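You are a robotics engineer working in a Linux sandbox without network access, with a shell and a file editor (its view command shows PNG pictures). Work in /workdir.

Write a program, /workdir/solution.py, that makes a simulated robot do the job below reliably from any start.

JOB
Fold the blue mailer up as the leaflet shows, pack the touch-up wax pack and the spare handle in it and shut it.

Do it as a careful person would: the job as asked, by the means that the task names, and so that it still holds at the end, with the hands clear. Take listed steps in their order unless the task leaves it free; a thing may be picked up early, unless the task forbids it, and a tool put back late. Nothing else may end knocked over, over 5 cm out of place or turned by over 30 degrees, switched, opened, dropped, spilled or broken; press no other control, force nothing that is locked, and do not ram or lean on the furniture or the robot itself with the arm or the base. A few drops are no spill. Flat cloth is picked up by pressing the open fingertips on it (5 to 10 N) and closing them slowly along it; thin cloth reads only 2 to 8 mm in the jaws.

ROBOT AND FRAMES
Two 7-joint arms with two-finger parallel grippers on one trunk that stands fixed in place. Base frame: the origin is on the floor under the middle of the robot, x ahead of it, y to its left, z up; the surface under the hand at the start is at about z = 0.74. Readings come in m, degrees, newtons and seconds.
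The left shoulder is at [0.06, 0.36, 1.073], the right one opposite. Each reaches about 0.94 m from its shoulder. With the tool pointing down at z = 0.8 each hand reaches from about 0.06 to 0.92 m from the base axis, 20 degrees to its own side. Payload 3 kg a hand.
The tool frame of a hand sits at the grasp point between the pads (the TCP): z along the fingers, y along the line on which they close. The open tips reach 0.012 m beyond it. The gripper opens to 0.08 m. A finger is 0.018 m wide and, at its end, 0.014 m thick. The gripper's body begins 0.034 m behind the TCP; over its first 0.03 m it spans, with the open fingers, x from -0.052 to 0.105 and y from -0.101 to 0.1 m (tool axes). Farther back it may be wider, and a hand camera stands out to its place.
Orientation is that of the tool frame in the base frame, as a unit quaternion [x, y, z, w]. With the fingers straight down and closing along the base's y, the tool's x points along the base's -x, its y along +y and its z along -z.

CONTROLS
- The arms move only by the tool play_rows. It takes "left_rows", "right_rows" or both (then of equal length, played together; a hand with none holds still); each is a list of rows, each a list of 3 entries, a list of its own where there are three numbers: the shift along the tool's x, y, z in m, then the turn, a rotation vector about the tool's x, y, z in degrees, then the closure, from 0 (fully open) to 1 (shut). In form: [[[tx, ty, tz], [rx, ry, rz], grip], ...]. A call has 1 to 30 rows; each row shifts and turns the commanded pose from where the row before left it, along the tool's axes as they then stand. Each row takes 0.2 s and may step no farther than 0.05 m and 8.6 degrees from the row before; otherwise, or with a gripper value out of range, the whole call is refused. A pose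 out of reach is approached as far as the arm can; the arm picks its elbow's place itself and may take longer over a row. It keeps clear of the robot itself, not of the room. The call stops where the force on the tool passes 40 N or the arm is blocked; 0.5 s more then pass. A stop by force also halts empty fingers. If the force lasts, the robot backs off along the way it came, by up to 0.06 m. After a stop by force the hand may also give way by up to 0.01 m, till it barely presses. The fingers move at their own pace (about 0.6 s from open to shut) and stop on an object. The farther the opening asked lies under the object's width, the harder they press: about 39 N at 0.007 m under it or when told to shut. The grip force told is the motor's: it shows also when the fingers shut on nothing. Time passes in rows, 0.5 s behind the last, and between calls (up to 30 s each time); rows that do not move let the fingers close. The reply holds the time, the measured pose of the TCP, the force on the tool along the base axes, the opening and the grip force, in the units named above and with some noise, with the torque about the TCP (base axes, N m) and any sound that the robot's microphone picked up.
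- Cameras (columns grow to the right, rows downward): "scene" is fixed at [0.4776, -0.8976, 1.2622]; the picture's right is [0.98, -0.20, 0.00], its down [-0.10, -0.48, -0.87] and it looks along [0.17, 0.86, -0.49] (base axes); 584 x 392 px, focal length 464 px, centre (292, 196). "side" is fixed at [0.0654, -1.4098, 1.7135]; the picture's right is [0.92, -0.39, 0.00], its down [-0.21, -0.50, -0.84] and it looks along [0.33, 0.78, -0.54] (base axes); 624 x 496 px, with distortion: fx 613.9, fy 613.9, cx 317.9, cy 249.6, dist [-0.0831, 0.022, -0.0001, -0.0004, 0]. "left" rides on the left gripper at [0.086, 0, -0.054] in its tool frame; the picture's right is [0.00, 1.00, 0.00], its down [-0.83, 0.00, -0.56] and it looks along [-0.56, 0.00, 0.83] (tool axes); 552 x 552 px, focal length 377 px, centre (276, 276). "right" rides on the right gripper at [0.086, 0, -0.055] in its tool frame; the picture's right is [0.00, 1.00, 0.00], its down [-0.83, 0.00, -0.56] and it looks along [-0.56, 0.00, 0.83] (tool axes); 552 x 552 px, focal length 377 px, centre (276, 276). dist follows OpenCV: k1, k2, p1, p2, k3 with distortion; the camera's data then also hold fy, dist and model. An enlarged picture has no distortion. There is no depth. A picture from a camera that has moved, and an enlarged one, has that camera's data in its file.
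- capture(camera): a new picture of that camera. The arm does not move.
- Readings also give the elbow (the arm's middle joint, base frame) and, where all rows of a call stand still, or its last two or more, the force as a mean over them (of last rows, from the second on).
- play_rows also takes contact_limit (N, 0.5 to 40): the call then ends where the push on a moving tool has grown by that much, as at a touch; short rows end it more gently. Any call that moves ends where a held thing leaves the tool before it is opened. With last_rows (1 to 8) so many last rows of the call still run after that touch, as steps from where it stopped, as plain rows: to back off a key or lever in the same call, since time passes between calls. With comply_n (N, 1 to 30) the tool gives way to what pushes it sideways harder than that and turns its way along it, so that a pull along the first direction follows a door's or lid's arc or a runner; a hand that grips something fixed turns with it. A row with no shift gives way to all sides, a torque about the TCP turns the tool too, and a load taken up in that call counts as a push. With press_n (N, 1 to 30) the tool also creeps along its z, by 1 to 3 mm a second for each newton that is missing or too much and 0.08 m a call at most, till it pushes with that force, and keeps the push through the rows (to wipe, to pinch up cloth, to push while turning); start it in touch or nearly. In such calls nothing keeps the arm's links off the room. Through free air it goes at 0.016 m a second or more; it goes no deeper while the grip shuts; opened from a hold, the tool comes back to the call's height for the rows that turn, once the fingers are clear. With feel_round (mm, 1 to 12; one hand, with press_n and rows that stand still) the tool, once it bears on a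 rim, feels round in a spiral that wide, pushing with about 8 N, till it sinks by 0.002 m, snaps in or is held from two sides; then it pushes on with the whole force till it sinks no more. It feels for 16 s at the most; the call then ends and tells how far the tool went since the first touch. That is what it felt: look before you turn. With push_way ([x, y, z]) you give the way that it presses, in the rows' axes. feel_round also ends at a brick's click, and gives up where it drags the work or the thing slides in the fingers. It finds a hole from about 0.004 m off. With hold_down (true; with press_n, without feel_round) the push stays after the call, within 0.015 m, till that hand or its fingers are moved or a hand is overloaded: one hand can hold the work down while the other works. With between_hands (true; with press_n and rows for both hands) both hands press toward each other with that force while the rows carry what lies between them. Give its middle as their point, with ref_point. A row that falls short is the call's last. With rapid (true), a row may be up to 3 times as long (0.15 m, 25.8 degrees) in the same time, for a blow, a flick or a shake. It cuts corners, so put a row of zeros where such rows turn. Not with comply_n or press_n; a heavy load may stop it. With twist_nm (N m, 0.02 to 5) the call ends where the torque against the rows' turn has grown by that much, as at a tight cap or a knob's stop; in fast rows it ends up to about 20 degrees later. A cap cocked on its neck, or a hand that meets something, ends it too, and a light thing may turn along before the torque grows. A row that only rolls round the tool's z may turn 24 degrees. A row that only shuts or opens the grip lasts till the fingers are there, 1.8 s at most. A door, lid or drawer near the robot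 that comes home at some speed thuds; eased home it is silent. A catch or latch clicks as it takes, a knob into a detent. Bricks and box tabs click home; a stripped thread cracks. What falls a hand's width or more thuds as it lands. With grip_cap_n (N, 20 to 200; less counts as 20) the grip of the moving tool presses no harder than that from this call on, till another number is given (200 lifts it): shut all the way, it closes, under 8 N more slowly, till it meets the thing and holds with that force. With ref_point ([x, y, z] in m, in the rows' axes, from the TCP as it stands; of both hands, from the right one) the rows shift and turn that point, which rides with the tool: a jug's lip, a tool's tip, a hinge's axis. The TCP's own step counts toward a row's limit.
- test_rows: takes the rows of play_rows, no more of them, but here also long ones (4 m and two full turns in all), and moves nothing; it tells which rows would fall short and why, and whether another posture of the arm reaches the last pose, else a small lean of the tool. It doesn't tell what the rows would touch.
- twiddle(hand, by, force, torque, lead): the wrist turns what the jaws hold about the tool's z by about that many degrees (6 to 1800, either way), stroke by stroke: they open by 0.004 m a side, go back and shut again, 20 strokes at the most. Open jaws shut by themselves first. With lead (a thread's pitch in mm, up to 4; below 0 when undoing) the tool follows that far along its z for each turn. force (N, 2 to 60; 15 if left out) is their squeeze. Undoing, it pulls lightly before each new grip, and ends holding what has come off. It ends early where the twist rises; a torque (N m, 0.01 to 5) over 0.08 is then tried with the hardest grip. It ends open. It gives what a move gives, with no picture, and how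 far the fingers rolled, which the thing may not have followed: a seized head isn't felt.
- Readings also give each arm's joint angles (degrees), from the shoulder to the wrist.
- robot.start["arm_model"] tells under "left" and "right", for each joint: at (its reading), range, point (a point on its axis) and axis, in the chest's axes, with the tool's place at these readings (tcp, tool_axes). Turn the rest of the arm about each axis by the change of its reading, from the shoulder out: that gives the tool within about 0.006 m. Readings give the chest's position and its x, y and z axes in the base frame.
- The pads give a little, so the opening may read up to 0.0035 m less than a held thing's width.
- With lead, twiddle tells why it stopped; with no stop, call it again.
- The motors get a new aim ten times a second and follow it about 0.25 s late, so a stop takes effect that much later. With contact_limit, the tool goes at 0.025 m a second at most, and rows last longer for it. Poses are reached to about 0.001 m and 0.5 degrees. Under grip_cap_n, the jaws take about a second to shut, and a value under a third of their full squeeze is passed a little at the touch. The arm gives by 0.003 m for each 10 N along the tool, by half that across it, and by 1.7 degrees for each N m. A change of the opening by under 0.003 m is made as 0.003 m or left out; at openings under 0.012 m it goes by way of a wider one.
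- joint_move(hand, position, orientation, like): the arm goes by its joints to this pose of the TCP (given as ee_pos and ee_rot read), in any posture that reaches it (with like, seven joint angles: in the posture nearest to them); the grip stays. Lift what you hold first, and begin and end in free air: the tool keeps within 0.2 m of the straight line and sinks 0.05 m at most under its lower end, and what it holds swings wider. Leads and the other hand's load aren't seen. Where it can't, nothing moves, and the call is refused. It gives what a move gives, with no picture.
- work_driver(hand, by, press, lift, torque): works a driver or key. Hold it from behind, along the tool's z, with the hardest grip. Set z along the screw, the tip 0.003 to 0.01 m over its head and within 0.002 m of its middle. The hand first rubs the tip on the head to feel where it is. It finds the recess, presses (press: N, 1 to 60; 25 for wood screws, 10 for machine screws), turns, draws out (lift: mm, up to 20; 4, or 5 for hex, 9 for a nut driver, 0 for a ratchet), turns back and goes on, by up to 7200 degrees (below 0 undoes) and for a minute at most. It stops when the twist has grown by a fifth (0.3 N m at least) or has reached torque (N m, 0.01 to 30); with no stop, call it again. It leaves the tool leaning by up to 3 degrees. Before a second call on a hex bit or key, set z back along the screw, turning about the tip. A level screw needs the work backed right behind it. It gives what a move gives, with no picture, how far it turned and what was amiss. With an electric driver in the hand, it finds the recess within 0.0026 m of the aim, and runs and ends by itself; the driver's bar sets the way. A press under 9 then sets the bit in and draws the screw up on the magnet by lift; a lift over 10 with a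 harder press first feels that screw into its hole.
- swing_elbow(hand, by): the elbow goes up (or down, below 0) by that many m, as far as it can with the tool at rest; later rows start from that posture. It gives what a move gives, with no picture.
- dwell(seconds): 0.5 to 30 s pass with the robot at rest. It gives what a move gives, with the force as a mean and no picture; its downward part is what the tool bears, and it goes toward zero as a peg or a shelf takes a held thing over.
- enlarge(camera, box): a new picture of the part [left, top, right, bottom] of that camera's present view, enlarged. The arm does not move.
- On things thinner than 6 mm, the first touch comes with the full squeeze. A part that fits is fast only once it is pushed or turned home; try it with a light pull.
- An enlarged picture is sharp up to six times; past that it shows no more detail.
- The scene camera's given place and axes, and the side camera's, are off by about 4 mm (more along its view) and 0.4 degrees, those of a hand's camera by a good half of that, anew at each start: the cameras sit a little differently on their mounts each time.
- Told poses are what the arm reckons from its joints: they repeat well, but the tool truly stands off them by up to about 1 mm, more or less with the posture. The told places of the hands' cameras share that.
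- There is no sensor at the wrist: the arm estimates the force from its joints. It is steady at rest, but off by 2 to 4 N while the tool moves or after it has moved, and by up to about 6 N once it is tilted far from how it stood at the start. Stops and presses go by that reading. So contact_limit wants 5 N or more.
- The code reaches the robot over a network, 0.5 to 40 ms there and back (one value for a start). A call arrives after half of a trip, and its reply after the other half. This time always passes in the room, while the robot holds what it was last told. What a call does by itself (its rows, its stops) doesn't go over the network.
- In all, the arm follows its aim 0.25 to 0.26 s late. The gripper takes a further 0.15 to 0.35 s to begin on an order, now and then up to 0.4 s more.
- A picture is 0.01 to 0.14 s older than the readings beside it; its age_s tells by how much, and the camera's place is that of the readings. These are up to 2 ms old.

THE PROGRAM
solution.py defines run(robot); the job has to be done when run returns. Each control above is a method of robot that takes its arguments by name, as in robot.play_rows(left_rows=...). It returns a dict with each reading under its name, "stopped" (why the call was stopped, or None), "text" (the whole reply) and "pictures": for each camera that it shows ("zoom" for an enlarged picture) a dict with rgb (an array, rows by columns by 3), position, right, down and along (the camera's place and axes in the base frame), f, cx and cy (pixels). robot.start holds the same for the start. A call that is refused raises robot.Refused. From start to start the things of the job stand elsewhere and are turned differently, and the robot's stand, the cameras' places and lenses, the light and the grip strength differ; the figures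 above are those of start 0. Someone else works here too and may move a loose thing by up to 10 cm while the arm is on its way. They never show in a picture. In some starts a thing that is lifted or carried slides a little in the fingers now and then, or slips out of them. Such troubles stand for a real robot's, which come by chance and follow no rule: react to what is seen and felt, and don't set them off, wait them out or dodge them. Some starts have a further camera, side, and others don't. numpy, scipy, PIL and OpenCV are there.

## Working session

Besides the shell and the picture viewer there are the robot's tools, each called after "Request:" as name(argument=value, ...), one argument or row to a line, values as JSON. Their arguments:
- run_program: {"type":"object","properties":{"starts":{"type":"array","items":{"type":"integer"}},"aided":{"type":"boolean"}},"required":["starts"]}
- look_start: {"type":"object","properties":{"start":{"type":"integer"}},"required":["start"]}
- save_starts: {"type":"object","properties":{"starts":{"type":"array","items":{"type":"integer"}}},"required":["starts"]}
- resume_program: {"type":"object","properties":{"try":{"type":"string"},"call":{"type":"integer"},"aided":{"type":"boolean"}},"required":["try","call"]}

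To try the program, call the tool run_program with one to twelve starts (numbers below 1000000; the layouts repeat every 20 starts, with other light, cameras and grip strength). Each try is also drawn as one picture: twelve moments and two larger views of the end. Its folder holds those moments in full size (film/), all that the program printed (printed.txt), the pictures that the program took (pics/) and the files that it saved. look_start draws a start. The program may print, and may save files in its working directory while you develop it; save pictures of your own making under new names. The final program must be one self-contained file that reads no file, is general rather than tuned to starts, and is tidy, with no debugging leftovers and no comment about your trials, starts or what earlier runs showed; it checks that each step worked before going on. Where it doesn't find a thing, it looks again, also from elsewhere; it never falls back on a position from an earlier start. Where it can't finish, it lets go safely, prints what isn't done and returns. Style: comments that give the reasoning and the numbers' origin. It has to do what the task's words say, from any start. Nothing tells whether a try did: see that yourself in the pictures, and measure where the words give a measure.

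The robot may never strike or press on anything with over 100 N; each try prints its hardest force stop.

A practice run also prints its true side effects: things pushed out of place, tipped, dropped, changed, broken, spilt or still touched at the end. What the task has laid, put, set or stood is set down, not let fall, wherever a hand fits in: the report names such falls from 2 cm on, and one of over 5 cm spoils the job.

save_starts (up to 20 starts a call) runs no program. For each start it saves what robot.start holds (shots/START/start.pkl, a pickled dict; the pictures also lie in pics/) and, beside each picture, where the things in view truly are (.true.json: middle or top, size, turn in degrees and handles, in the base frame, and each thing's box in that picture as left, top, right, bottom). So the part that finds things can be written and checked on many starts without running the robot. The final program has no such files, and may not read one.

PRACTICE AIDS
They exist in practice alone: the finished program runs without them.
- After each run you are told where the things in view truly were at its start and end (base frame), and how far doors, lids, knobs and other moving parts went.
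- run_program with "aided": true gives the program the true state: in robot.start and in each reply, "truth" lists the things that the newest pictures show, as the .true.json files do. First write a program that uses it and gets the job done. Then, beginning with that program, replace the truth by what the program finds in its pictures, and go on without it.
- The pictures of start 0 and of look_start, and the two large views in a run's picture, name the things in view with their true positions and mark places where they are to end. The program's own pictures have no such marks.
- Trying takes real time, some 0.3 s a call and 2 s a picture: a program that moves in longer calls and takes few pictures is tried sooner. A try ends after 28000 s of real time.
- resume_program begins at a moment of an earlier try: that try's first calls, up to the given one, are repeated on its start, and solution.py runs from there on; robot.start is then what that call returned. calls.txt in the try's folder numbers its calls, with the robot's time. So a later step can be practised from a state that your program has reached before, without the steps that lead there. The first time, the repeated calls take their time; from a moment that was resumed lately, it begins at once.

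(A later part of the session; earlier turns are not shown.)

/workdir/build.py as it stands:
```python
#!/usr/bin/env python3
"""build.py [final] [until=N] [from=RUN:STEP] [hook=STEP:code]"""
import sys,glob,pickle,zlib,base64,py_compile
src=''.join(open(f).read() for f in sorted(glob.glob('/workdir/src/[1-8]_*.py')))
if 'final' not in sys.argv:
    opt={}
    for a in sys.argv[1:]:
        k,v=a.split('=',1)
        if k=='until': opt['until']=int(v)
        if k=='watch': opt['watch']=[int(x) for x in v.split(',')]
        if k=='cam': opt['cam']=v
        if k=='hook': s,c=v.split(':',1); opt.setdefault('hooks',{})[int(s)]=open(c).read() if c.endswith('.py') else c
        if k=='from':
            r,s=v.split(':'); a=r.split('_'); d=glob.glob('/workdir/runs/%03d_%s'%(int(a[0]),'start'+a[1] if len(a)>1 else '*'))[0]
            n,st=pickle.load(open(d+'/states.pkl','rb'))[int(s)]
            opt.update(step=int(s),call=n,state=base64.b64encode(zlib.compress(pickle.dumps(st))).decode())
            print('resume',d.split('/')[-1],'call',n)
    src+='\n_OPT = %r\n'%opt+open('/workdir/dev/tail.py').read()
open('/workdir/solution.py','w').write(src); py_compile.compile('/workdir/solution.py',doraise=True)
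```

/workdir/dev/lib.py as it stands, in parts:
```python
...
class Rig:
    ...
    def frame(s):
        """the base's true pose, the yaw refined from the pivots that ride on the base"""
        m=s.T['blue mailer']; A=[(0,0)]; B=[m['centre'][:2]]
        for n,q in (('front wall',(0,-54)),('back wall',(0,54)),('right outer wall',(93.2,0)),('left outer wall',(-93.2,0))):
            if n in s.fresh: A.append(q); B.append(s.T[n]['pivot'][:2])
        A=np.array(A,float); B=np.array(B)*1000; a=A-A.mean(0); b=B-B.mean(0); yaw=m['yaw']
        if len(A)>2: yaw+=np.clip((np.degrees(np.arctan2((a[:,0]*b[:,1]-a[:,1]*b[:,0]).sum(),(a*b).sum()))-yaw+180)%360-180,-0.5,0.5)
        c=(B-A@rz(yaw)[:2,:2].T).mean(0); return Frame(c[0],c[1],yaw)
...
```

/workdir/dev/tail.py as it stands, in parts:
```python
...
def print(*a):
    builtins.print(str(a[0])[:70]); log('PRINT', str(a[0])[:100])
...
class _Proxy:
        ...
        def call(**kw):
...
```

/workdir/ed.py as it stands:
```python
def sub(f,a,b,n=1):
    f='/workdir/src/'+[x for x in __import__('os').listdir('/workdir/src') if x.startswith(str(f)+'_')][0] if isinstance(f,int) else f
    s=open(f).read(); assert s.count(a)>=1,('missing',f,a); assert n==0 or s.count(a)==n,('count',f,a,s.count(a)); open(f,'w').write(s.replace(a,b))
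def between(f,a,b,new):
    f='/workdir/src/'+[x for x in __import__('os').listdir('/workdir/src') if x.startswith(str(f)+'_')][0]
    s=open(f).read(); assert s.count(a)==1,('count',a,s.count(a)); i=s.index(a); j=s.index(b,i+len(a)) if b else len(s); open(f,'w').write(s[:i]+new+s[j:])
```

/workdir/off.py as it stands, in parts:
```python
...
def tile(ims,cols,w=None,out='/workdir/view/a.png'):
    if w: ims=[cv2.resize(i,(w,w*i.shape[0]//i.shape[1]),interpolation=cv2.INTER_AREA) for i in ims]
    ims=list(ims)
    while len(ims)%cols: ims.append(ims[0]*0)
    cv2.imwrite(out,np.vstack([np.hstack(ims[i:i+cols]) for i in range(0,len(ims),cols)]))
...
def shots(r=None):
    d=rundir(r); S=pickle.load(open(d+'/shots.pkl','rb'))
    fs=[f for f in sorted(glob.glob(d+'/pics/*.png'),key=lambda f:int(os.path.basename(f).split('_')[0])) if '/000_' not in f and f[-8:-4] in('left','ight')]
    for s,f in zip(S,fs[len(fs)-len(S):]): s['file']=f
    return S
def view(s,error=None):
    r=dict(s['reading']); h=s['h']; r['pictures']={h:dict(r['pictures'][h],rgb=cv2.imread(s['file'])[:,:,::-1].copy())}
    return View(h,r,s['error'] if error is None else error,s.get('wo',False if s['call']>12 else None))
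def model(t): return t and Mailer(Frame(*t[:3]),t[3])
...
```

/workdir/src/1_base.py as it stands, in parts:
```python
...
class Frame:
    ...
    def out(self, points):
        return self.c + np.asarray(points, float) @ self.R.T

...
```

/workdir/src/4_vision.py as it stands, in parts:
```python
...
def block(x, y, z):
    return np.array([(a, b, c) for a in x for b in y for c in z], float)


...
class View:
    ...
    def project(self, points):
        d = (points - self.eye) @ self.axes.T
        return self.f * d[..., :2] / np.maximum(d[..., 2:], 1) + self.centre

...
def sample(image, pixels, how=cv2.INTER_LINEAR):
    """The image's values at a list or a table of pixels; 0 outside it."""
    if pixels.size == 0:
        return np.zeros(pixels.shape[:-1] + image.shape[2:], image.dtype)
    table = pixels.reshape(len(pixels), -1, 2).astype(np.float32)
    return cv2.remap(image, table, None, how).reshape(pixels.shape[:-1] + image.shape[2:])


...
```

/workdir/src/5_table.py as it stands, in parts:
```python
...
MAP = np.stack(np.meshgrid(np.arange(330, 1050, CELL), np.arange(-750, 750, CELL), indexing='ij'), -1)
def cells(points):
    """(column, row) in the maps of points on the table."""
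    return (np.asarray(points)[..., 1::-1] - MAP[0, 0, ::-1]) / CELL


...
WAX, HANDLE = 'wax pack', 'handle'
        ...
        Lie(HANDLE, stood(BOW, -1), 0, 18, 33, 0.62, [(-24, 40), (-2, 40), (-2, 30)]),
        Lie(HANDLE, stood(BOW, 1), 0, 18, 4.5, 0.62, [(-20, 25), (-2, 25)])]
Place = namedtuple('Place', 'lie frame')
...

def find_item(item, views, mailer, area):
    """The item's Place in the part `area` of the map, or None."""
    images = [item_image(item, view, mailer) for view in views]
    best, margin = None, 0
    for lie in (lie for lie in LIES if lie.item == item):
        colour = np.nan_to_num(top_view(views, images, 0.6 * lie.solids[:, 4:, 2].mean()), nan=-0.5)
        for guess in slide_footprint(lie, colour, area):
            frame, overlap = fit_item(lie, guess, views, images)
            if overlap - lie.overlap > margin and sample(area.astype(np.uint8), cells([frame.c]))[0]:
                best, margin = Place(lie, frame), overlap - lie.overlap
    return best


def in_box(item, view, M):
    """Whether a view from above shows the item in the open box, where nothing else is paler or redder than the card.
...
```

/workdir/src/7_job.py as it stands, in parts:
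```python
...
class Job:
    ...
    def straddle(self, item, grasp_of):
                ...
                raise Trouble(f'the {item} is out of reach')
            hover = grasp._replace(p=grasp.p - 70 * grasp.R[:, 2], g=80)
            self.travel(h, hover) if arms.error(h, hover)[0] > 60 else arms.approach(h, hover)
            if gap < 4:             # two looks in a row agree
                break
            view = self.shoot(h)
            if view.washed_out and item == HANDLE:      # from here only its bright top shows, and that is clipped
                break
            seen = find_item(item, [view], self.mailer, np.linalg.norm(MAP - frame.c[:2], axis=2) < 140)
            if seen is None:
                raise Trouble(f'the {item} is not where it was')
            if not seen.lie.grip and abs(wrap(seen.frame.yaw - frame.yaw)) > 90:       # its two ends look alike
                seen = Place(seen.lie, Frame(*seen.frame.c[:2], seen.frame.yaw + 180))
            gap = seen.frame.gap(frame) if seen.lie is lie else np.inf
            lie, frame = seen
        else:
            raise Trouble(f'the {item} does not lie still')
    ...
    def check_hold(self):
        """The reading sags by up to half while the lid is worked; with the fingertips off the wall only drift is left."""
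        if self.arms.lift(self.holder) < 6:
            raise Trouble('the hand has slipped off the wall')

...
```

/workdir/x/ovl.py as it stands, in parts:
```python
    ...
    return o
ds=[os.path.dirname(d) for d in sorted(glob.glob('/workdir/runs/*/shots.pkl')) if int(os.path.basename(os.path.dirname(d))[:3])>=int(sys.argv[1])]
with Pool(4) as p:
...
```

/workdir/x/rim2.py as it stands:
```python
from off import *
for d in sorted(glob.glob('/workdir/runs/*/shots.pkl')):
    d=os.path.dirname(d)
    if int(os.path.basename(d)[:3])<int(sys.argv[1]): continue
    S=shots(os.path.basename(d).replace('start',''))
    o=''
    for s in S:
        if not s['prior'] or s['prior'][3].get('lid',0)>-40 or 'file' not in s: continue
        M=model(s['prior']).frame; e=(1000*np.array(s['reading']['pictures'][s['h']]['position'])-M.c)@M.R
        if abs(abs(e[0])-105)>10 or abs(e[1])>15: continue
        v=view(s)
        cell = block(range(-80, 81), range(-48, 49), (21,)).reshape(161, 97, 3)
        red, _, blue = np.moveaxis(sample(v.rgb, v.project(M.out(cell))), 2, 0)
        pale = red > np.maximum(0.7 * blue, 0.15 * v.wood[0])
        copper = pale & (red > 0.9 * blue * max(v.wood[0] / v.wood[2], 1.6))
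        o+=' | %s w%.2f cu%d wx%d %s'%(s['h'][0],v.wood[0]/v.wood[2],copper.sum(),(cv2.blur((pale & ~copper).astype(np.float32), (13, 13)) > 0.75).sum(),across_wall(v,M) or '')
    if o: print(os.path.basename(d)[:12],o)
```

Request:
resume_program(
  try="079_start209",
  call=493,
  aided=true,
)

```text
start 209: the program ran to its end; ended at 1102 s after 161 calls; force stops 0; side effects: none; picture: runs/089_start209/film.png
truly, at the start (base frame, m): blue mailer middle [0.667, -0.207, 0.741], turned 26.0 degrees; touch-up wax pack middle [0.681, -0.496, 0.749], turned -21.0 degrees; blue mailer inside top [0.666, -0.203, 0.743], turned 26.0 degrees; spare handle middle [0.691, 0.175, 0.749], turned 66.0 degrees; blue mailer left inner wall middle [0.496, -0.291, 0.741], turned to -0.0 degrees (shut 90.0, open 0.0); blue mailer left wall top middle [0.526, -0.277, 0.741], turned to -0.0 degrees (shut 90.0, open 0.0); blue mailer left front ear middle [0.602, -0.332, 0.741], turned to -0.0 degrees (shut 90.0, open 0.0); blue mailer left outer wall middle [0.556, -0.262, 0.741], turned to -0.0 degrees (shut 90.0, open 0.0); blue mailer left back ear middle [0.529, -0.183, 0.741], turned to 0.0 degrees (shut 90.0, open 0.0); blue mailer front wall middle [0.704, -0.282, 0.741], turned to 0.0 degrees (shut 90.0, open 0.0); blue mailer left lid wing middle [0.5, -0.102, 0.741], turned to 0.0 degrees (shut 90.0, open 0.0); blue mailer back wall middle [0.63, -0.131, 0.741], turned to -0.0 degrees (shut 90.0, open 0.0)
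truly, at the end (base frame, m): blue mailer middle [0.632, -0.001, 0.741], turned -89.0 degrees; touch-up wax pack middle [0.643, -0.002, 0.752], turned 91.0 degrees; blue mailer inside top [0.636, -0.001, 0.743], turned -89.0 degrees; spare handle middle [0.635, 0.002, 0.778], turned 91.0 degrees; blue mailer right wall top middle [0.634, -0.091, 0.803], turned to 88.5 degrees (shut 90.0, open 0.0); blue mailer left wall top middle [0.631, 0.089, 0.803], turned to 88.5 degrees (shut 90.0, open 0.0); blue mailer right lid wing middle [0.635, -0.082, 0.778], turned to 91.9 degrees (shut 90.0, open 0.0); blue mailer left lid wing middle [0.632, 0.081, 0.778], turned to 90.2 degrees (shut 90.0, open 0.0); blue mailer right outer wall middle [0.634, -0.095, 0.772], turned to 89.5 degrees (shut 90.0, open 0.0); blue mailer left outer wall middle [0.631, 0.092, 0.772], turned to 89.5 degrees (shut 90.0, open 0.0); blue mailer right inner wall middle [0.634, -0.088, 0.773], turned to 90.8 degrees (shut 90.0, open 0.0); blue mailer left inner wall middle [0.631, 0.085, 0.773], turned to 90.8 degrees (shut 90.0, open 0.0); blue mailer lid middle [0.633, -0.001, 0.8], turned to 91.3 degrees (shut 90.0, open 0.0); blue mailer back wall middle [0.686, 0.0, 0.772], turned to 91.2 degrees (shut 90.0, open 0.0); blue mailer tuck flap middle [0.581, -0.002, 0.771], turned to 88.3 degrees (shut 90.0, open 0.0); blue mailer front wall middle [0.578, -0.002, 0.772], turned to 89.2 degrees (shut 90.0, open 0.0)
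truly, parts that move: blue mailer left inner wall turns from 90 (shut) to 0 (open) degrees: -0 at the start, -0 to 90.8 on the way, 90.8 at the end; blue mailer left wall top turns from 90 (shut) to 0 (open) degrees: -0 at the start, -0 to 88.5 on the way, 88.5 at the end; blue mailer left front ear turns from 90 (shut) to 0 (open) degrees: -0 at the start, -0 to 90 on the way, 89.5 at the end; blue mailer left outer wall turns from 90 (shut) to 0 (open) degrees: -0 at the start, -0 to 90.4 on the way, 89.5 at the end; blue mailer left back ear turns from 90 (shut) to 0 (open) degrees: 0 at the start, 0 to 90 on the way, 89.8 at the end; blue mailer front wall turns from 90 (shut) to 0 (open) degrees: 0 at the start, 0 to 89.5 on the way, 89.2 at the end; blue mailer left lid wing turns from 90 (shut) to 0 (open) degrees: 0 at the start, 0 to 90.2 on the way, 90.2 at the end; blue mailer back wall turns from 90 (shut) to 0 (open) degrees: -0 at the start, -0 to 91.3 on the way, 91.2 at the end
The mailer is folded, packed and shut.
```

```bash
cd /workdir && ./G | grep -v "err\[" | head -60
```

```text
/workdir/runs/089_start209
== 19 packing the handle  #493 t=853 peak=2
  v2 handle 2 (691.3 409.1 0.1) 0.86 ([0.69, 0.411, 0.749], -1.0)
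  v5,6,7,8 handle 2 (681.9 344.4 175.7) 0.79 ([0.683, 0.344, 0.749], 176.0)
  v5,6,7,8 handle 2 (728.6 342.5 -23.2) 0.55 ([0.683, 0.344, 0.749], 176.0)
  v5,6,7,8 handle 3 (733.4 331.4 -33.8) 0.55 ([0.683, 0.344, 0.749], 176.0)
LANDED 2 (681.9 344.4 175.7)
  v11 handle 2 (681.1 343.0 175.9) 0.91 ([0.683, 0.344, 0.749], 176.0)
  v14,15,16,17 handle 3 (694.6 377.3 144.6) 0.51 ([0.671, 0.397, 0.757], 142.0)
  v14,15,16,17 handle 4 (669.5 397.8 141.6) 0.88 ([0.671, 0.397, 0.757], 142.0)
  v14,15,16,17 handle 4 (668.9 397.4 140.9) 0.88 ([0.671, 0.397, 0.757], 142.0)
LANDED 4 (669.5 397.8 141.6)
  v20 handle 2 (705.1 378.9 -18.1) 0.59 ([0.671, 0.397, 0.757], 142.0)
  v20 handle 2 (660.5 394.4 158.0) 0.50 ([0.671, 0.397, 0.757], 142.0)
  v20 handle 3 (675.7 391.6 141.5) 0.85 ([0.671, 0.397, 0.757], 142.0)
  v20 handle 3 (704.0 368.9 141.7) 0.94 ([0.671, 0.397, 0.757], 142.0)
  v20 handle 4 (669.9 396.1 141.5) 0.95 ([0.671, 0.397, 0.757], 142.0)
  v20 handle 4 (670.7 395.5 141.5) 0.99 ([0.671, 0.397, 0.757], 142.0)
== 20 shutting the lid  #600 t=1014 peak=5
PRINT The mailer is folded, packed and shut.
END #654 t=1102 peak=17 cpu=10
```

```bash
cd /workdir && python3 - <<'EOF'
from ed import *
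sub(5,'''def find_item(item, views, mailer, area):
    """The item's Place in the part `area` of the map, or None."""''','''def find_item(item, views, mailer, area, known=None):
    """The item's Place in the part `area` of the map, or None. In a single view the handle on its feet looks much like
    the handle on its back, so a lie that is known from several views wins a close call."""''')
sub(5,'''            if overlap - lie.overlap > margin and sample(area.astype(np.uint8), cells([frame.c]))[0]:
                best, margin = Place(lie, frame), overlap - lie.overlap
''','''            score = overlap - lie.overlap + 0.08 * (lie is known)
            if score > margin and sample(area.astype(np.uint8), cells([frame.c]))[0]:
                best, margin = Place(lie, frame), score
''')
sub(5,"0.62, [(-20, 25), (-2, 25)])]","0.62, [(6, 26)])]            # on the wax pack, as it hangs too high")
sub(7,"np.linalg.norm(MAP - frame.c[:2], axis=2) < 140)","np.linalg.norm(MAP - frame.c[:2], axis=2) < 140, lie)")
EOF
./build.py final && python3 x/lint.py; ./build.py; rm -rf src_089; cp -r src src_089
```

```text
long 1858 122 """The reading sags by up to half while the lid is
1940 lines
```

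```bash
cd /workdir && python3 - <<'EOF'
from ed import *
sub(7,'"""The reading sags by up to half while the lid is worked; with the fingertips off the wall only drift is left."""','"""The force sags by up to half while the lid is worked; with the tips off the wall, only drift is left."""')
EOF
./build.py final && python3 x/lint.py; ./build.py
```

```text
1940 lines
```

Request:
run_program(
  starts=[208,205],
)

```text
start 208: the program ran to its end; ended at 1071 s after 658 calls; force stops 0; side effects: none; picture: runs/090_start208/film.png
truly, at the start (base frame, m): blue mailer middle [0.679, 0.167, 0.741], turned 136.0 degrees; touch-up wax pack middle [0.68, -0.315, 0.749], turned 66.0 degrees; blue mailer inside top [0.677, 0.164, 0.743], turned 136.0 degrees; spare handle middle [0.838, 0.312, 0.749], turned -75.0 degrees; blue mailer right inner wall middle [0.542, 0.3, 0.741], turned to 0.0 degrees (shut 90.0, open 0.0); blue mailer right wall top middle [0.566, 0.277, 0.741], turned to 0.0 degrees (shut 90.0, open 0.0); blue mailer right front ear middle [0.656, 0.306, 0.741], turned to -0.0 degrees (shut 90.0, open 0.0); blue mailer right outer wall middle [0.59, 0.253, 0.741], turned to -0.0 degrees (shut 90.0, open 0.0); blue mailer right back ear middle [0.54, 0.187, 0.741], turned to 0.0 degrees (shut 90.0, open 0.0); blue mailer front wall middle [0.738, 0.227, 0.741], turned to 0.0 degrees (shut 90.0, open 0.0); blue mailer tuck flap middle [0.508, -0.01, 0.741], turned to -0.0 degrees (shut 90.0, open 0.0); blue mailer right lid wing middle [0.488, 0.119, 0.741], turned to -0.0 degrees (shut 90.0, open 0.0); blue mailer back wall middle [0.62, 0.106, 0.741], turned to -0.0 degrees (shut 90.0, open 0.0); blue mailer left lid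 wing middle [0.637, -0.026, 0.741], turned to 0.0 degrees (shut 90.0, open 0.0); blue mailer lid middle [0.563, 0.047, 0.741], turned to -0.0 degrees (shut 90.0, open 0.0); blue mailer left back ear middle [0.703, 0.028, 0.741], turned to 0.0 degrees (shut 90.0, open 0.0)
truly, at the end (base frame, m): blue mailer middle [0.649, -0.001, 0.741], turned -90.0 degrees; touch-up wax pack middle [0.683, -0.004, 0.752], turned 90.0 degrees; blue mailer inside top [0.653, -0.001, 0.743], turned -90.0 degrees; spare handle middle [0.648, 0.0, 0.752], turned 84.0 degrees; blue mailer right wall top middle [0.649, -0.091, 0.803], turned to 88.9 degrees (shut 90.0, open 0.0); blue mailer left wall top middle [0.65, 0.089, 0.803], turned to 89.6 degrees (shut 90.0, open 0.0); blue mailer right back ear middle [0.678, -0.091, 0.77], turned to 89.5 degrees (shut 90.0, open 0.0); blue mailer left back ear middle [0.679, 0.089, 0.77], turned to 89.5 degrees (shut 90.0, open 0.0); blue mailer right lid wing middle [0.65, -0.081, 0.778], turned to 94.6 degrees (shut 90.0, open 0.0); blue mailer left lid wing middle [0.651, 0.081, 0.778], turned to 89.7 degrees (shut 90.0, open 0.0); blue mailer right outer wall middle [0.649, -0.095, 0.772], turned to 89.5 degrees (shut 90.0, open 0.0); blue mailer right inner wall middle [0.649, -0.087, 0.773], turned to 90.4 degrees (shut 90.0, open 0.0); blue mailer left outer wall middle [0.65, 0.093, 0.772], turned to 89.5 degrees (shut 90.0, open 0.0); blue mailer left inner wall middle [0.65, 0.085, 0.773], turned to 89.8 degrees (shut 90.0, open 0.0); blue mailer right front ear middle [0.618, -0.091, 0.771], turned to 89.5 degrees (shut 90.0, open 0.0); blue mailer lid middle [0.65, -0.001, 0.8], turned to 91.3 degrees (shut 90.0, open 0.0)
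truly, parts that move: blue mailer right inner wall turns from 90 (shut) to 0 (open) degrees: 0 at the start, 0 to 106.8 on the way, 90.4 at the end; blue mailer right wall top turns from 90 (shut) to 0 (open) degrees: 0 at the start, -0.2 to 98.3 on the way, 88.9 at the end; blue mailer right front ear turns from 90 (shut) to 0 (open) degrees: -0 at the start, -0 to 153.1 on the way, 89.5 at the end; blue mailer right outer wall turns from 90 (shut) to 0 (open) degrees: -0 at the start, -1.7 to 90.4 on the way, 89.5 at the end; blue mailer right back ear turns from 90 (shut) to 0 (open) degrees: 0 at the start, -27.6 to 155.6 on the way, 89.5 at the end; blue mailer front wall turns from 90 (shut) to 0 (open) degrees: 0 at the start, 0 to 132.5 on the way, 89.2 at the end; blue mailer tuck flap turns from 90 (shut) to 0 (open) degrees: -0 at the start, -3.5 to 117 on the way, 88.3 at the end; blue mailer right lid wing turns from 90 (shut) to 0 (open) degrees: -0 at the start, -0.4 to 164.8 on the way, 94.6 at the end
packing the handle: it is not to be seen in the box
The mailer is folded, packed and shut.

start 205: the program ran to its end; ended at 1027 s after 621 calls; force stops 0; side effects: none; picture: runs/090_start205/film.png
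truly, at the start (base frame, m): blue mailer middle [0.592, -0.147, 0.741], turned -66.0 degrees; touch-up wax pack middle [0.54, -0.447, 0.749], turned -150.0 degrees; blue mailer inside top [0.596, -0.146, 0.743], turned -66.0 degrees; spare handle middle [0.711, 0.24, 0.749], turned -163.0 degrees; blue mailer right front ear middle [0.562, -0.285, 0.741], turned to -0.0 degrees (shut 90.0, open 0.0); blue mailer front wall middle [0.515, -0.181, 0.741], turned to 0.0 degrees (shut 90.0, open 0.0); blue mailer right outer wall middle [0.643, -0.261, 0.741], turned to -0.0 degrees (shut 90.0, open 0.0); blue mailer right wall top middle [0.656, -0.292, 0.741], turned to 0.0 degrees (shut 90.0, open 0.0); blue mailer right inner wall middle [0.67, -0.322, 0.741], turned to 0.0 degrees (shut 90.0, open 0.0); blue mailer left inner wall middle [0.515, 0.027, 0.741], turned to 0.0 degrees (shut 90.0, open 0.0); blue mailer left front ear middle [0.47, -0.077, 0.741], turned to -0.0 degrees (shut 90.0, open 0.0); blue mailer left wall top middle [0.528, -0.003, 0.741], turned to 0.0 degrees (shut 90.0, open 0.0); blue mailer left outer wall middle [0.542, -0.034, 0.741], turned to -0.0 degrees (shut 90.0, open 0.0); blue mailer right back ear middle [0.714, -0.217, 0.741], turned to 0.0 degrees (shut 90.0, open 0.0); blue mailer left back ear middle [0.622, -0.01, 0.741], turned to 0.0 degrees (shut 90.0, open 0.0); blue mailer back wall middle [0.67, -0.113, 0.741], turned to -0.0 degrees (shut 90.0, open 0.0)
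truly, at the end (base frame, m): blue mailer middle [0.602, -0.001, 0.741], turned -89.0 degrees; touch-up wax pack middle [0.628, -0.002, 0.752], turned -91.0 degrees; blue mailer inside top [0.606, -0.001, 0.743], turned -89.0 degrees; spare handle middle [0.593, 0.002, 0.752], turned 89.0 degrees; blue mailer right wall top middle [0.603, -0.091, 0.803], turned to 88.3 degrees (shut 90.0, open 0.0); blue mailer left wall top middle [0.602, 0.089, 0.803], turned to 88.7 degrees (shut 90.0, open 0.0); blue mailer right back ear middle [0.633, -0.091, 0.77], turned to 89.5 degrees (shut 90.0, open 0.0); blue mailer left back ear middle [0.631, 0.089, 0.77], turned to 89.5 degrees (shut 90.0, open 0.0); blue mailer right lid wing middle [0.604, -0.081, 0.778], turned to 93.6 degrees (shut 90.0, open 0.0); blue mailer left lid wing middle [0.603, 0.081, 0.778], turned to 90.1 degrees (shut 90.0, open 0.0); blue mailer right outer wall middle [0.603, -0.094, 0.772], turned to 89.5 degrees (shut 90.0, open 0.0); blue mailer left outer wall middle [0.601, 0.093, 0.772], turned to 89.5 degrees (shut 90.0, open 0.0); blue mailer right inner wall middle [0.603, -0.087, 0.773], turned to 91.0 degrees (shut 90.0, open 0.0); blue mailer left inner wall middle [0.602, 0.086, 0.773], turned to 90.7 degrees (shut 90.0, open 0.0); blue mailer right front ear middle [0.572, -0.091, 0.771], turned to 89.5 degrees (shut 90.0, open 0.0); blue mailer left front ear middle [0.571, 0.089, 0.771], turned to 89.5 degrees (shut 90.0, open 0.0)
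truly, parts that move: blue mailer right front ear turns from 90 (shut) to 0 (open) degrees: -0 at the start, -0.9 to 153.5 on the way, 89.5 at the end; blue mailer front wall turns from 90 (shut) to 0 (open) degrees: 0 at the start, 0 to 134.8 on the way, 89.2 at the end; blue mailer right outer wall turns from 90 (shut) to 0 (open) degrees: -0 at the start, -0 to 90.5 on the way, 89.5 at the end; blue mailer right wall top turns from 90 (shut) to 0 (open) degrees: 0 at the start, 0 to 99 on the way, 88.3 at the end; blue mailer right inner wall turns from 90 (shut) to 0 (open) degrees: 0 at the start, 0 to 110.8 on the way, 91 at the end; blue mailer left inner wall turns from 90 (shut) to 0 (open) degrees: 0 at the start, 0 to 107.6 on the way, 90.7 at the end; blue mailer left front ear turns from 90 (shut) to 0 (open) degrees: -0 at the start, -0.9 to 148.4 on the way, 89.5 at the end; blue mailer left wall top turns from 90 (shut) to 0 (open) degrees: 0 at the start, -0.2 to 99.2 on the way, 88.7 at the end
The mailer is folded, packed and shut.
```

```bash
cd /workdir && ./S 90 | grep -v "row 1 \["
```

```text
#### 090_start205
== 6 turning the box to the robot  #235 t=361 peak=33
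== 20 shutting the lid  #571 t=944 peak=3
PRINT The mailer is folded, packed and shut.
END #621 t=1027 peak=17 cpu=24
#### 090_start208
== 6 turning the box to the robot  #239 t=359 peak=30
== 19 packing the handle  #549 t=907 peak=3
PRINT packing the handle: it is not to be seen in the box
== 20 shutting the lid  #609 t=988 peak=3
PRINT The mailer is folded, packed and shut.
END #658 t=1071 peak=17 cpu=23
```

```bash
cd /workdir; ./r x/rim2.py 90; ./G runs/090_start208 | sed -n '/== 19/,/== 20/p'; cat > x/z.py <<'EOF'
from off import *
S=shots('90_208'); ims=[]
for s in S:
    if not s['prior'] or s['prior'][3].get('lid',0)>-40: continue
    M=model(s['prior']).frame; e=(1000*np.array(s['reading']['pictures'][s['h']]['position'])-M.c)@M.R
    if abs(abs(e[0])-105)>10 or abs(e[1])>15: continue
    ims.append(cv2.imread(s['file'])[60:420,120:440])
tile(ims,3,440)
EOF
./r x/z.py
```

```text
090_start205  | r w1.61 cu0 wx2088  | l w1.65 cu630 wx1968 
090_start208  | r w1.33 cu0 wx1959  | l w1.22 cu12 wx2482  | r w1.32 cu204 wx2132 
== 19 packing the handle  #549 t=907 peak=3
  v84,85 0.79 0s (645.5 -2.3 -90.1) F88 L-59 B89 be+89 be-89 fe-89 fe+89 o+90 t+88 i+91 o-90 t-88 i-
  v87 0.88 0s (646.0 1.2 -90.4) F88 L-60 B89 be+89 be-89 fe-89 fe+89 o+90 t+88 i+91 o-90 t-88 i-91 w
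PRINT packing the handle: it is not to be seen in the box
  v89,90 0.79 0s (645.8 -1.4 -90.3) F88 L-59 B89 be+89 be-89 fe-89 fe+89 o+90 t+88 i+91 o-90 t-88 i-
  v92,93 0.78 0s (645.9 -2.1 -90.1) F88 L-59 B89 be+89 be-89 fe-89 fe+89 o+90 t+88 i+91 o-90 t-88 i-
  v94 0.88 0s (646.3 1.4 -90.4) F88 L-60 B89 be+89 be-89 fe-89 fe+89 o+90 t+88 i+91 o-90 t-88 i-91 w
  v95 0.90 0s (646.6 1.6 -90.0) F88 L-59 B89 be+89 be-89 fe-89 fe+89 o+90 t+88 i+91 o-90 t-88 i-91 w
== 20 shutting the lid  #609 t=988 peak=3
```

View /workdir/view/a.png

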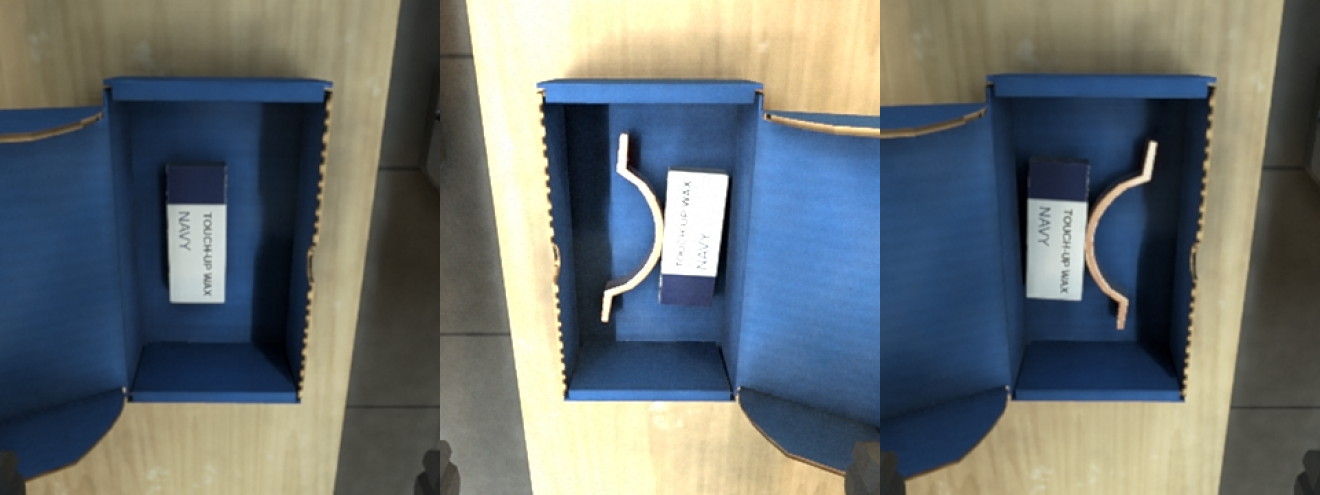

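```bash
cd /workdir && cat > x/rim3.py <<'EOF'
from off import *
A=[]
for d in sorted(glob.glob('/workdir/runs/*/shots.pkl')):
    d=os.path.dirname(d)
    if int(os.path.basename(d)[:3])<61 or os.path.basename(d)[:3]=='087': continue
    S=shots(os.path.basename(d).replace('start',''))
    o=''
    for s in S:
        if not s['prior'] or s['prior'][3].get('lid',0)>-40 or 'file' not in s: continue
        M=model(s['prior']).frame; e=(1000*np.array(s['reading']['pictures'][s['h']]['position'])-M.c)@M.R
        if abs(abs(e[0])-105)>10 or abs(e[1])>15: continue
        v=view(s)
        cell = block(range(-80, 81), range(-48, 49), (21,)).reshape(161, 97, 3)
        red, _, blue = np.moveaxis(sample(v.rgb, v.project(M.out(cell))), 2, 0)
        pale = red > np.maximum(0.7 * blue, 0.15 * v.wood[0])
        copper = pale & (red > 0.9 * blue * max(v.wood[0] / v.wood[2], 1.45))
        label = (cv2.blur((pale & ~copper).astype(np.float32), (13, 13)) > 0.75).astype(np.uint8)
        rest = pale & (cv2.dilate(label, np.ones((19, 19), np.uint8)) == 0)
        o+=' | %s %d/%d/%d'%(s['h'][0],copper.sum(),rest.sum(),(copper|rest).sum())
        A.append(((copper|rest).sum(),copper.sum(),os.path.basename(d),s['file']))
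A.sort(); print([(int(a[0]),int(a[1])) for a in A])
tile([cv2.imread(a[3])[60:420,120:440] for a in A if 100<a[0]<560][:12],4,320)
EOF
./r x/rim3.py
```

```text
[(0, 0), (0, 0), (0, 0), (0, 0), (0, 0), (1, 0), (2, 0), (2, 0), (3, 0), (4, 0), (7, 0), (8, 0), (9, 0), (9, 0), (14, 0), (14, 0), (15, 0), (16, 0), (18, 0), (19, 0), (23, 0), (26, 0), (33, 0), (34, 0), (44, 0), (53, 0), (54, 0), (86, 0), (94, 0), (101, 0), (106, 0), (109, 0), (115, 0), (123, 0), (144, 0), (144, 0), (158, 0), (164, 0), (187, 0), (189, 0), (200, 0), (204, 0), (211, 0), (242, 0), (427, 42), (912, 488), (1074, 698), (1108, 661), (1110, 716), (1113, 656), (1121, 760), (1155, 808), (1172, 975), (1189, 688), (1189, 724), (1190, 703), (1191, 761), (1193, 979), (1204, 901), (1209, 1038), (1216, 839), (1222, 711), (1233, 945), (1233, 1075), (1237, 843), (1243, 708), (1252, 954), (1257, 822), (1261, 641), (1271, 744), (1272, 630), (1273, 756), (1273, 1107), (1315, 766), (1334, 889), (1346, 946), (1353, 797), (1354, 767), (1363, 775), (1378, 855), (1379, 720), (1413, 863), (1543, 1365), (2612, 2129), (3126, 2656)]
```

View /workdir/view/a.png

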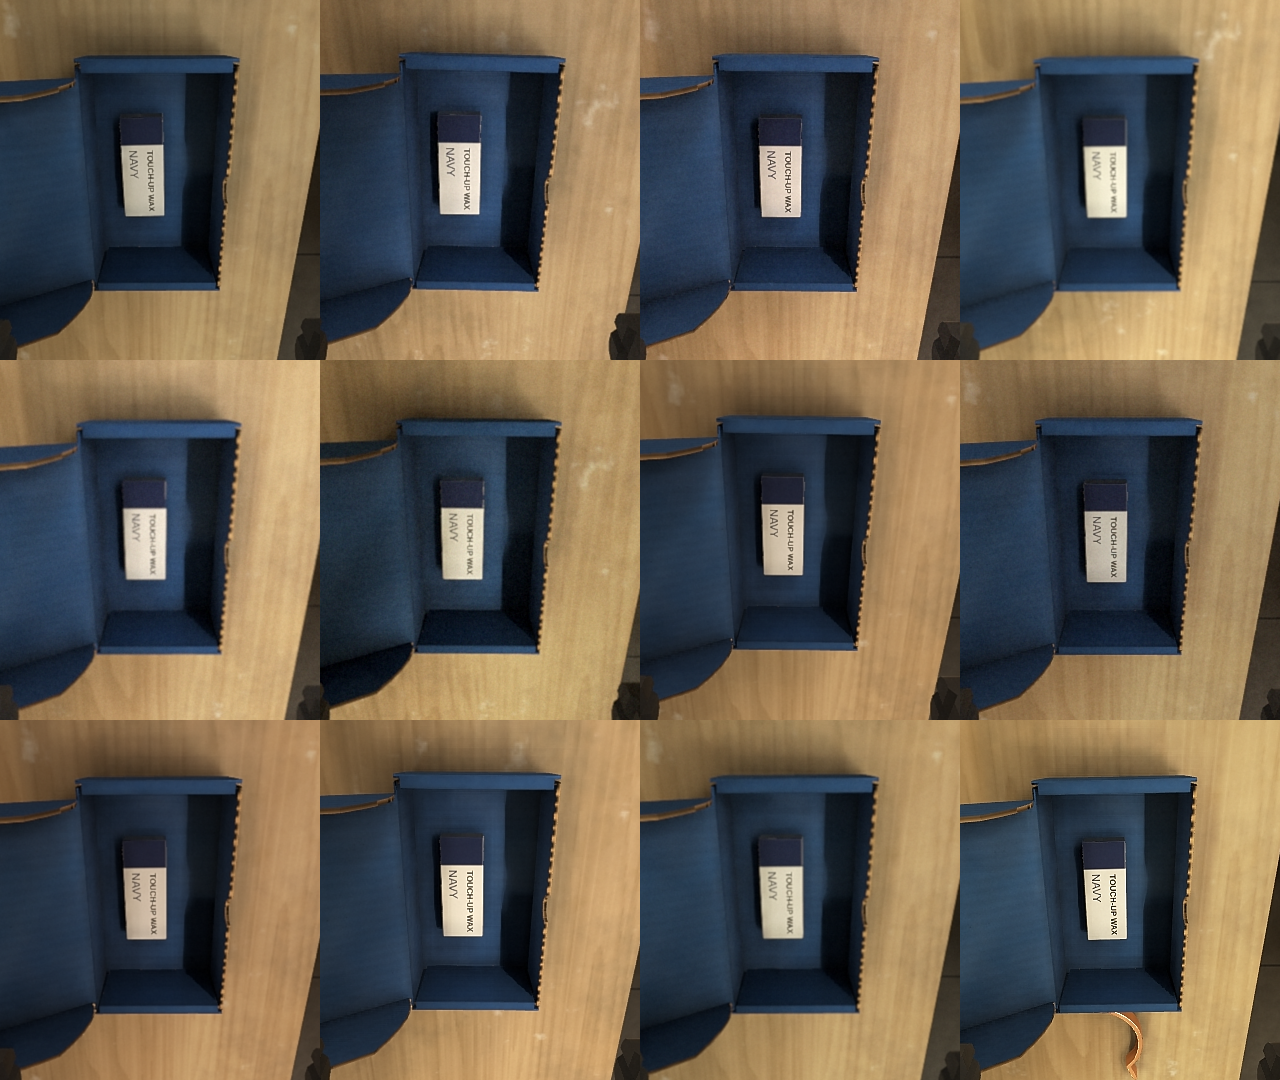

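```bash
cd /workdir && sed -i 's/rest = pale \& (cv2.dilate(label, np.ones((19, 19), np.uint8)) == 0)/rest = pale \& (red > 0.9 * blue) \& (cv2.dilate(label, np.ones((15, 15), np.uint8)) == 0)/; /^tile/d' x/rim3.py && ./r x/rim3.py
```

```text
[(0, 0), (0, 0), (0, 0), (0, 0), (0, 0), (0, 0), (0, 0), (0, 0), (0, 0), (0, 0), (0, 0), (0, 0), (0, 0), (0, 0), (0, 0), (0, 0), (0, 0), (0, 0), (0, 0), (0, 0), (0, 0), (0, 0), (0, 0), (0, 0), (0, 0), (0, 0), (0, 0), (0, 0), (0, 0), (0, 0), (0, 0), (0, 0), (0, 0), (0, 0), (0, 0), (0, 0), (0, 0), (0, 0), (0, 0), (0, 0), (1, 0), (2, 0), (12, 0), (31, 0), (382, 42), (883, 488), (1016, 661), (1042, 954), (1049, 760), (1061, 808), (1064, 656), (1090, 716), (1096, 630), (1097, 698), (1101, 711), (1129, 688), (1133, 703), (1137, 761), (1138, 979), (1156, 641), (1161, 724), (1171, 708), (1172, 975), (1174, 839), (1184, 843), (1185, 1038), (1189, 901), (1190, 720), (1191, 945), (1193, 822), (1209, 797), (1218, 756), (1218, 946), (1220, 744), (1232, 766), (1232, 863), (1239, 1075), (1241, 775), (1258, 889), (1261, 855), (1272, 1107), (1310, 767), (1496, 1365), (2511, 2129), (2985, 2656)]
```

```bash
cd /workdir && python3 - <<'EOF'
from ed import *
between(5,"def in_box(item, view, M):","def across_wall",'''def in_box(item, view, M):
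    """Whether a view from above shows the item in the open box, where nothing else is paler or redder than the card.
    The wax pack's white label is a patch of 62 x 36. The handle is a strip of 140 x 4.5 at least, redder than wood
    (whose red is 1.45 times its blue under a cool cast) or, where it mirrors the light, white but narrow."""
    cell = block(range(-80, 81), range(-48, 49), (21,)).reshape(161, 97, 3)
    red, _, blue = np.moveaxis(sample(view.rgb, view.project(M.out(cell))), 2, 0)
    pale = red > np.maximum(0.7 * blue, 0.15 * view.wood[0])
    copper = pale & (red > 0.9 * blue * max(view.wood[0] / view.wood[2], 1.45))
    label = (cv2.blur((pale & ~copper).astype(np.float32), (13, 13)) > 0.75).astype(np.uint8)
    narrow = pale & (red > 0.9 * blue) & (cv2.dilate(label, np.ones((15, 15), np.uint8)) == 0)
    return (copper | narrow).sum() > 150 if item == HANDLE else label.sum() > 200


''')
EOF
./build.py final && python3 x/lint.py; rm -rf src_091; cp -r src src_091
```

```text
1941 lines
```

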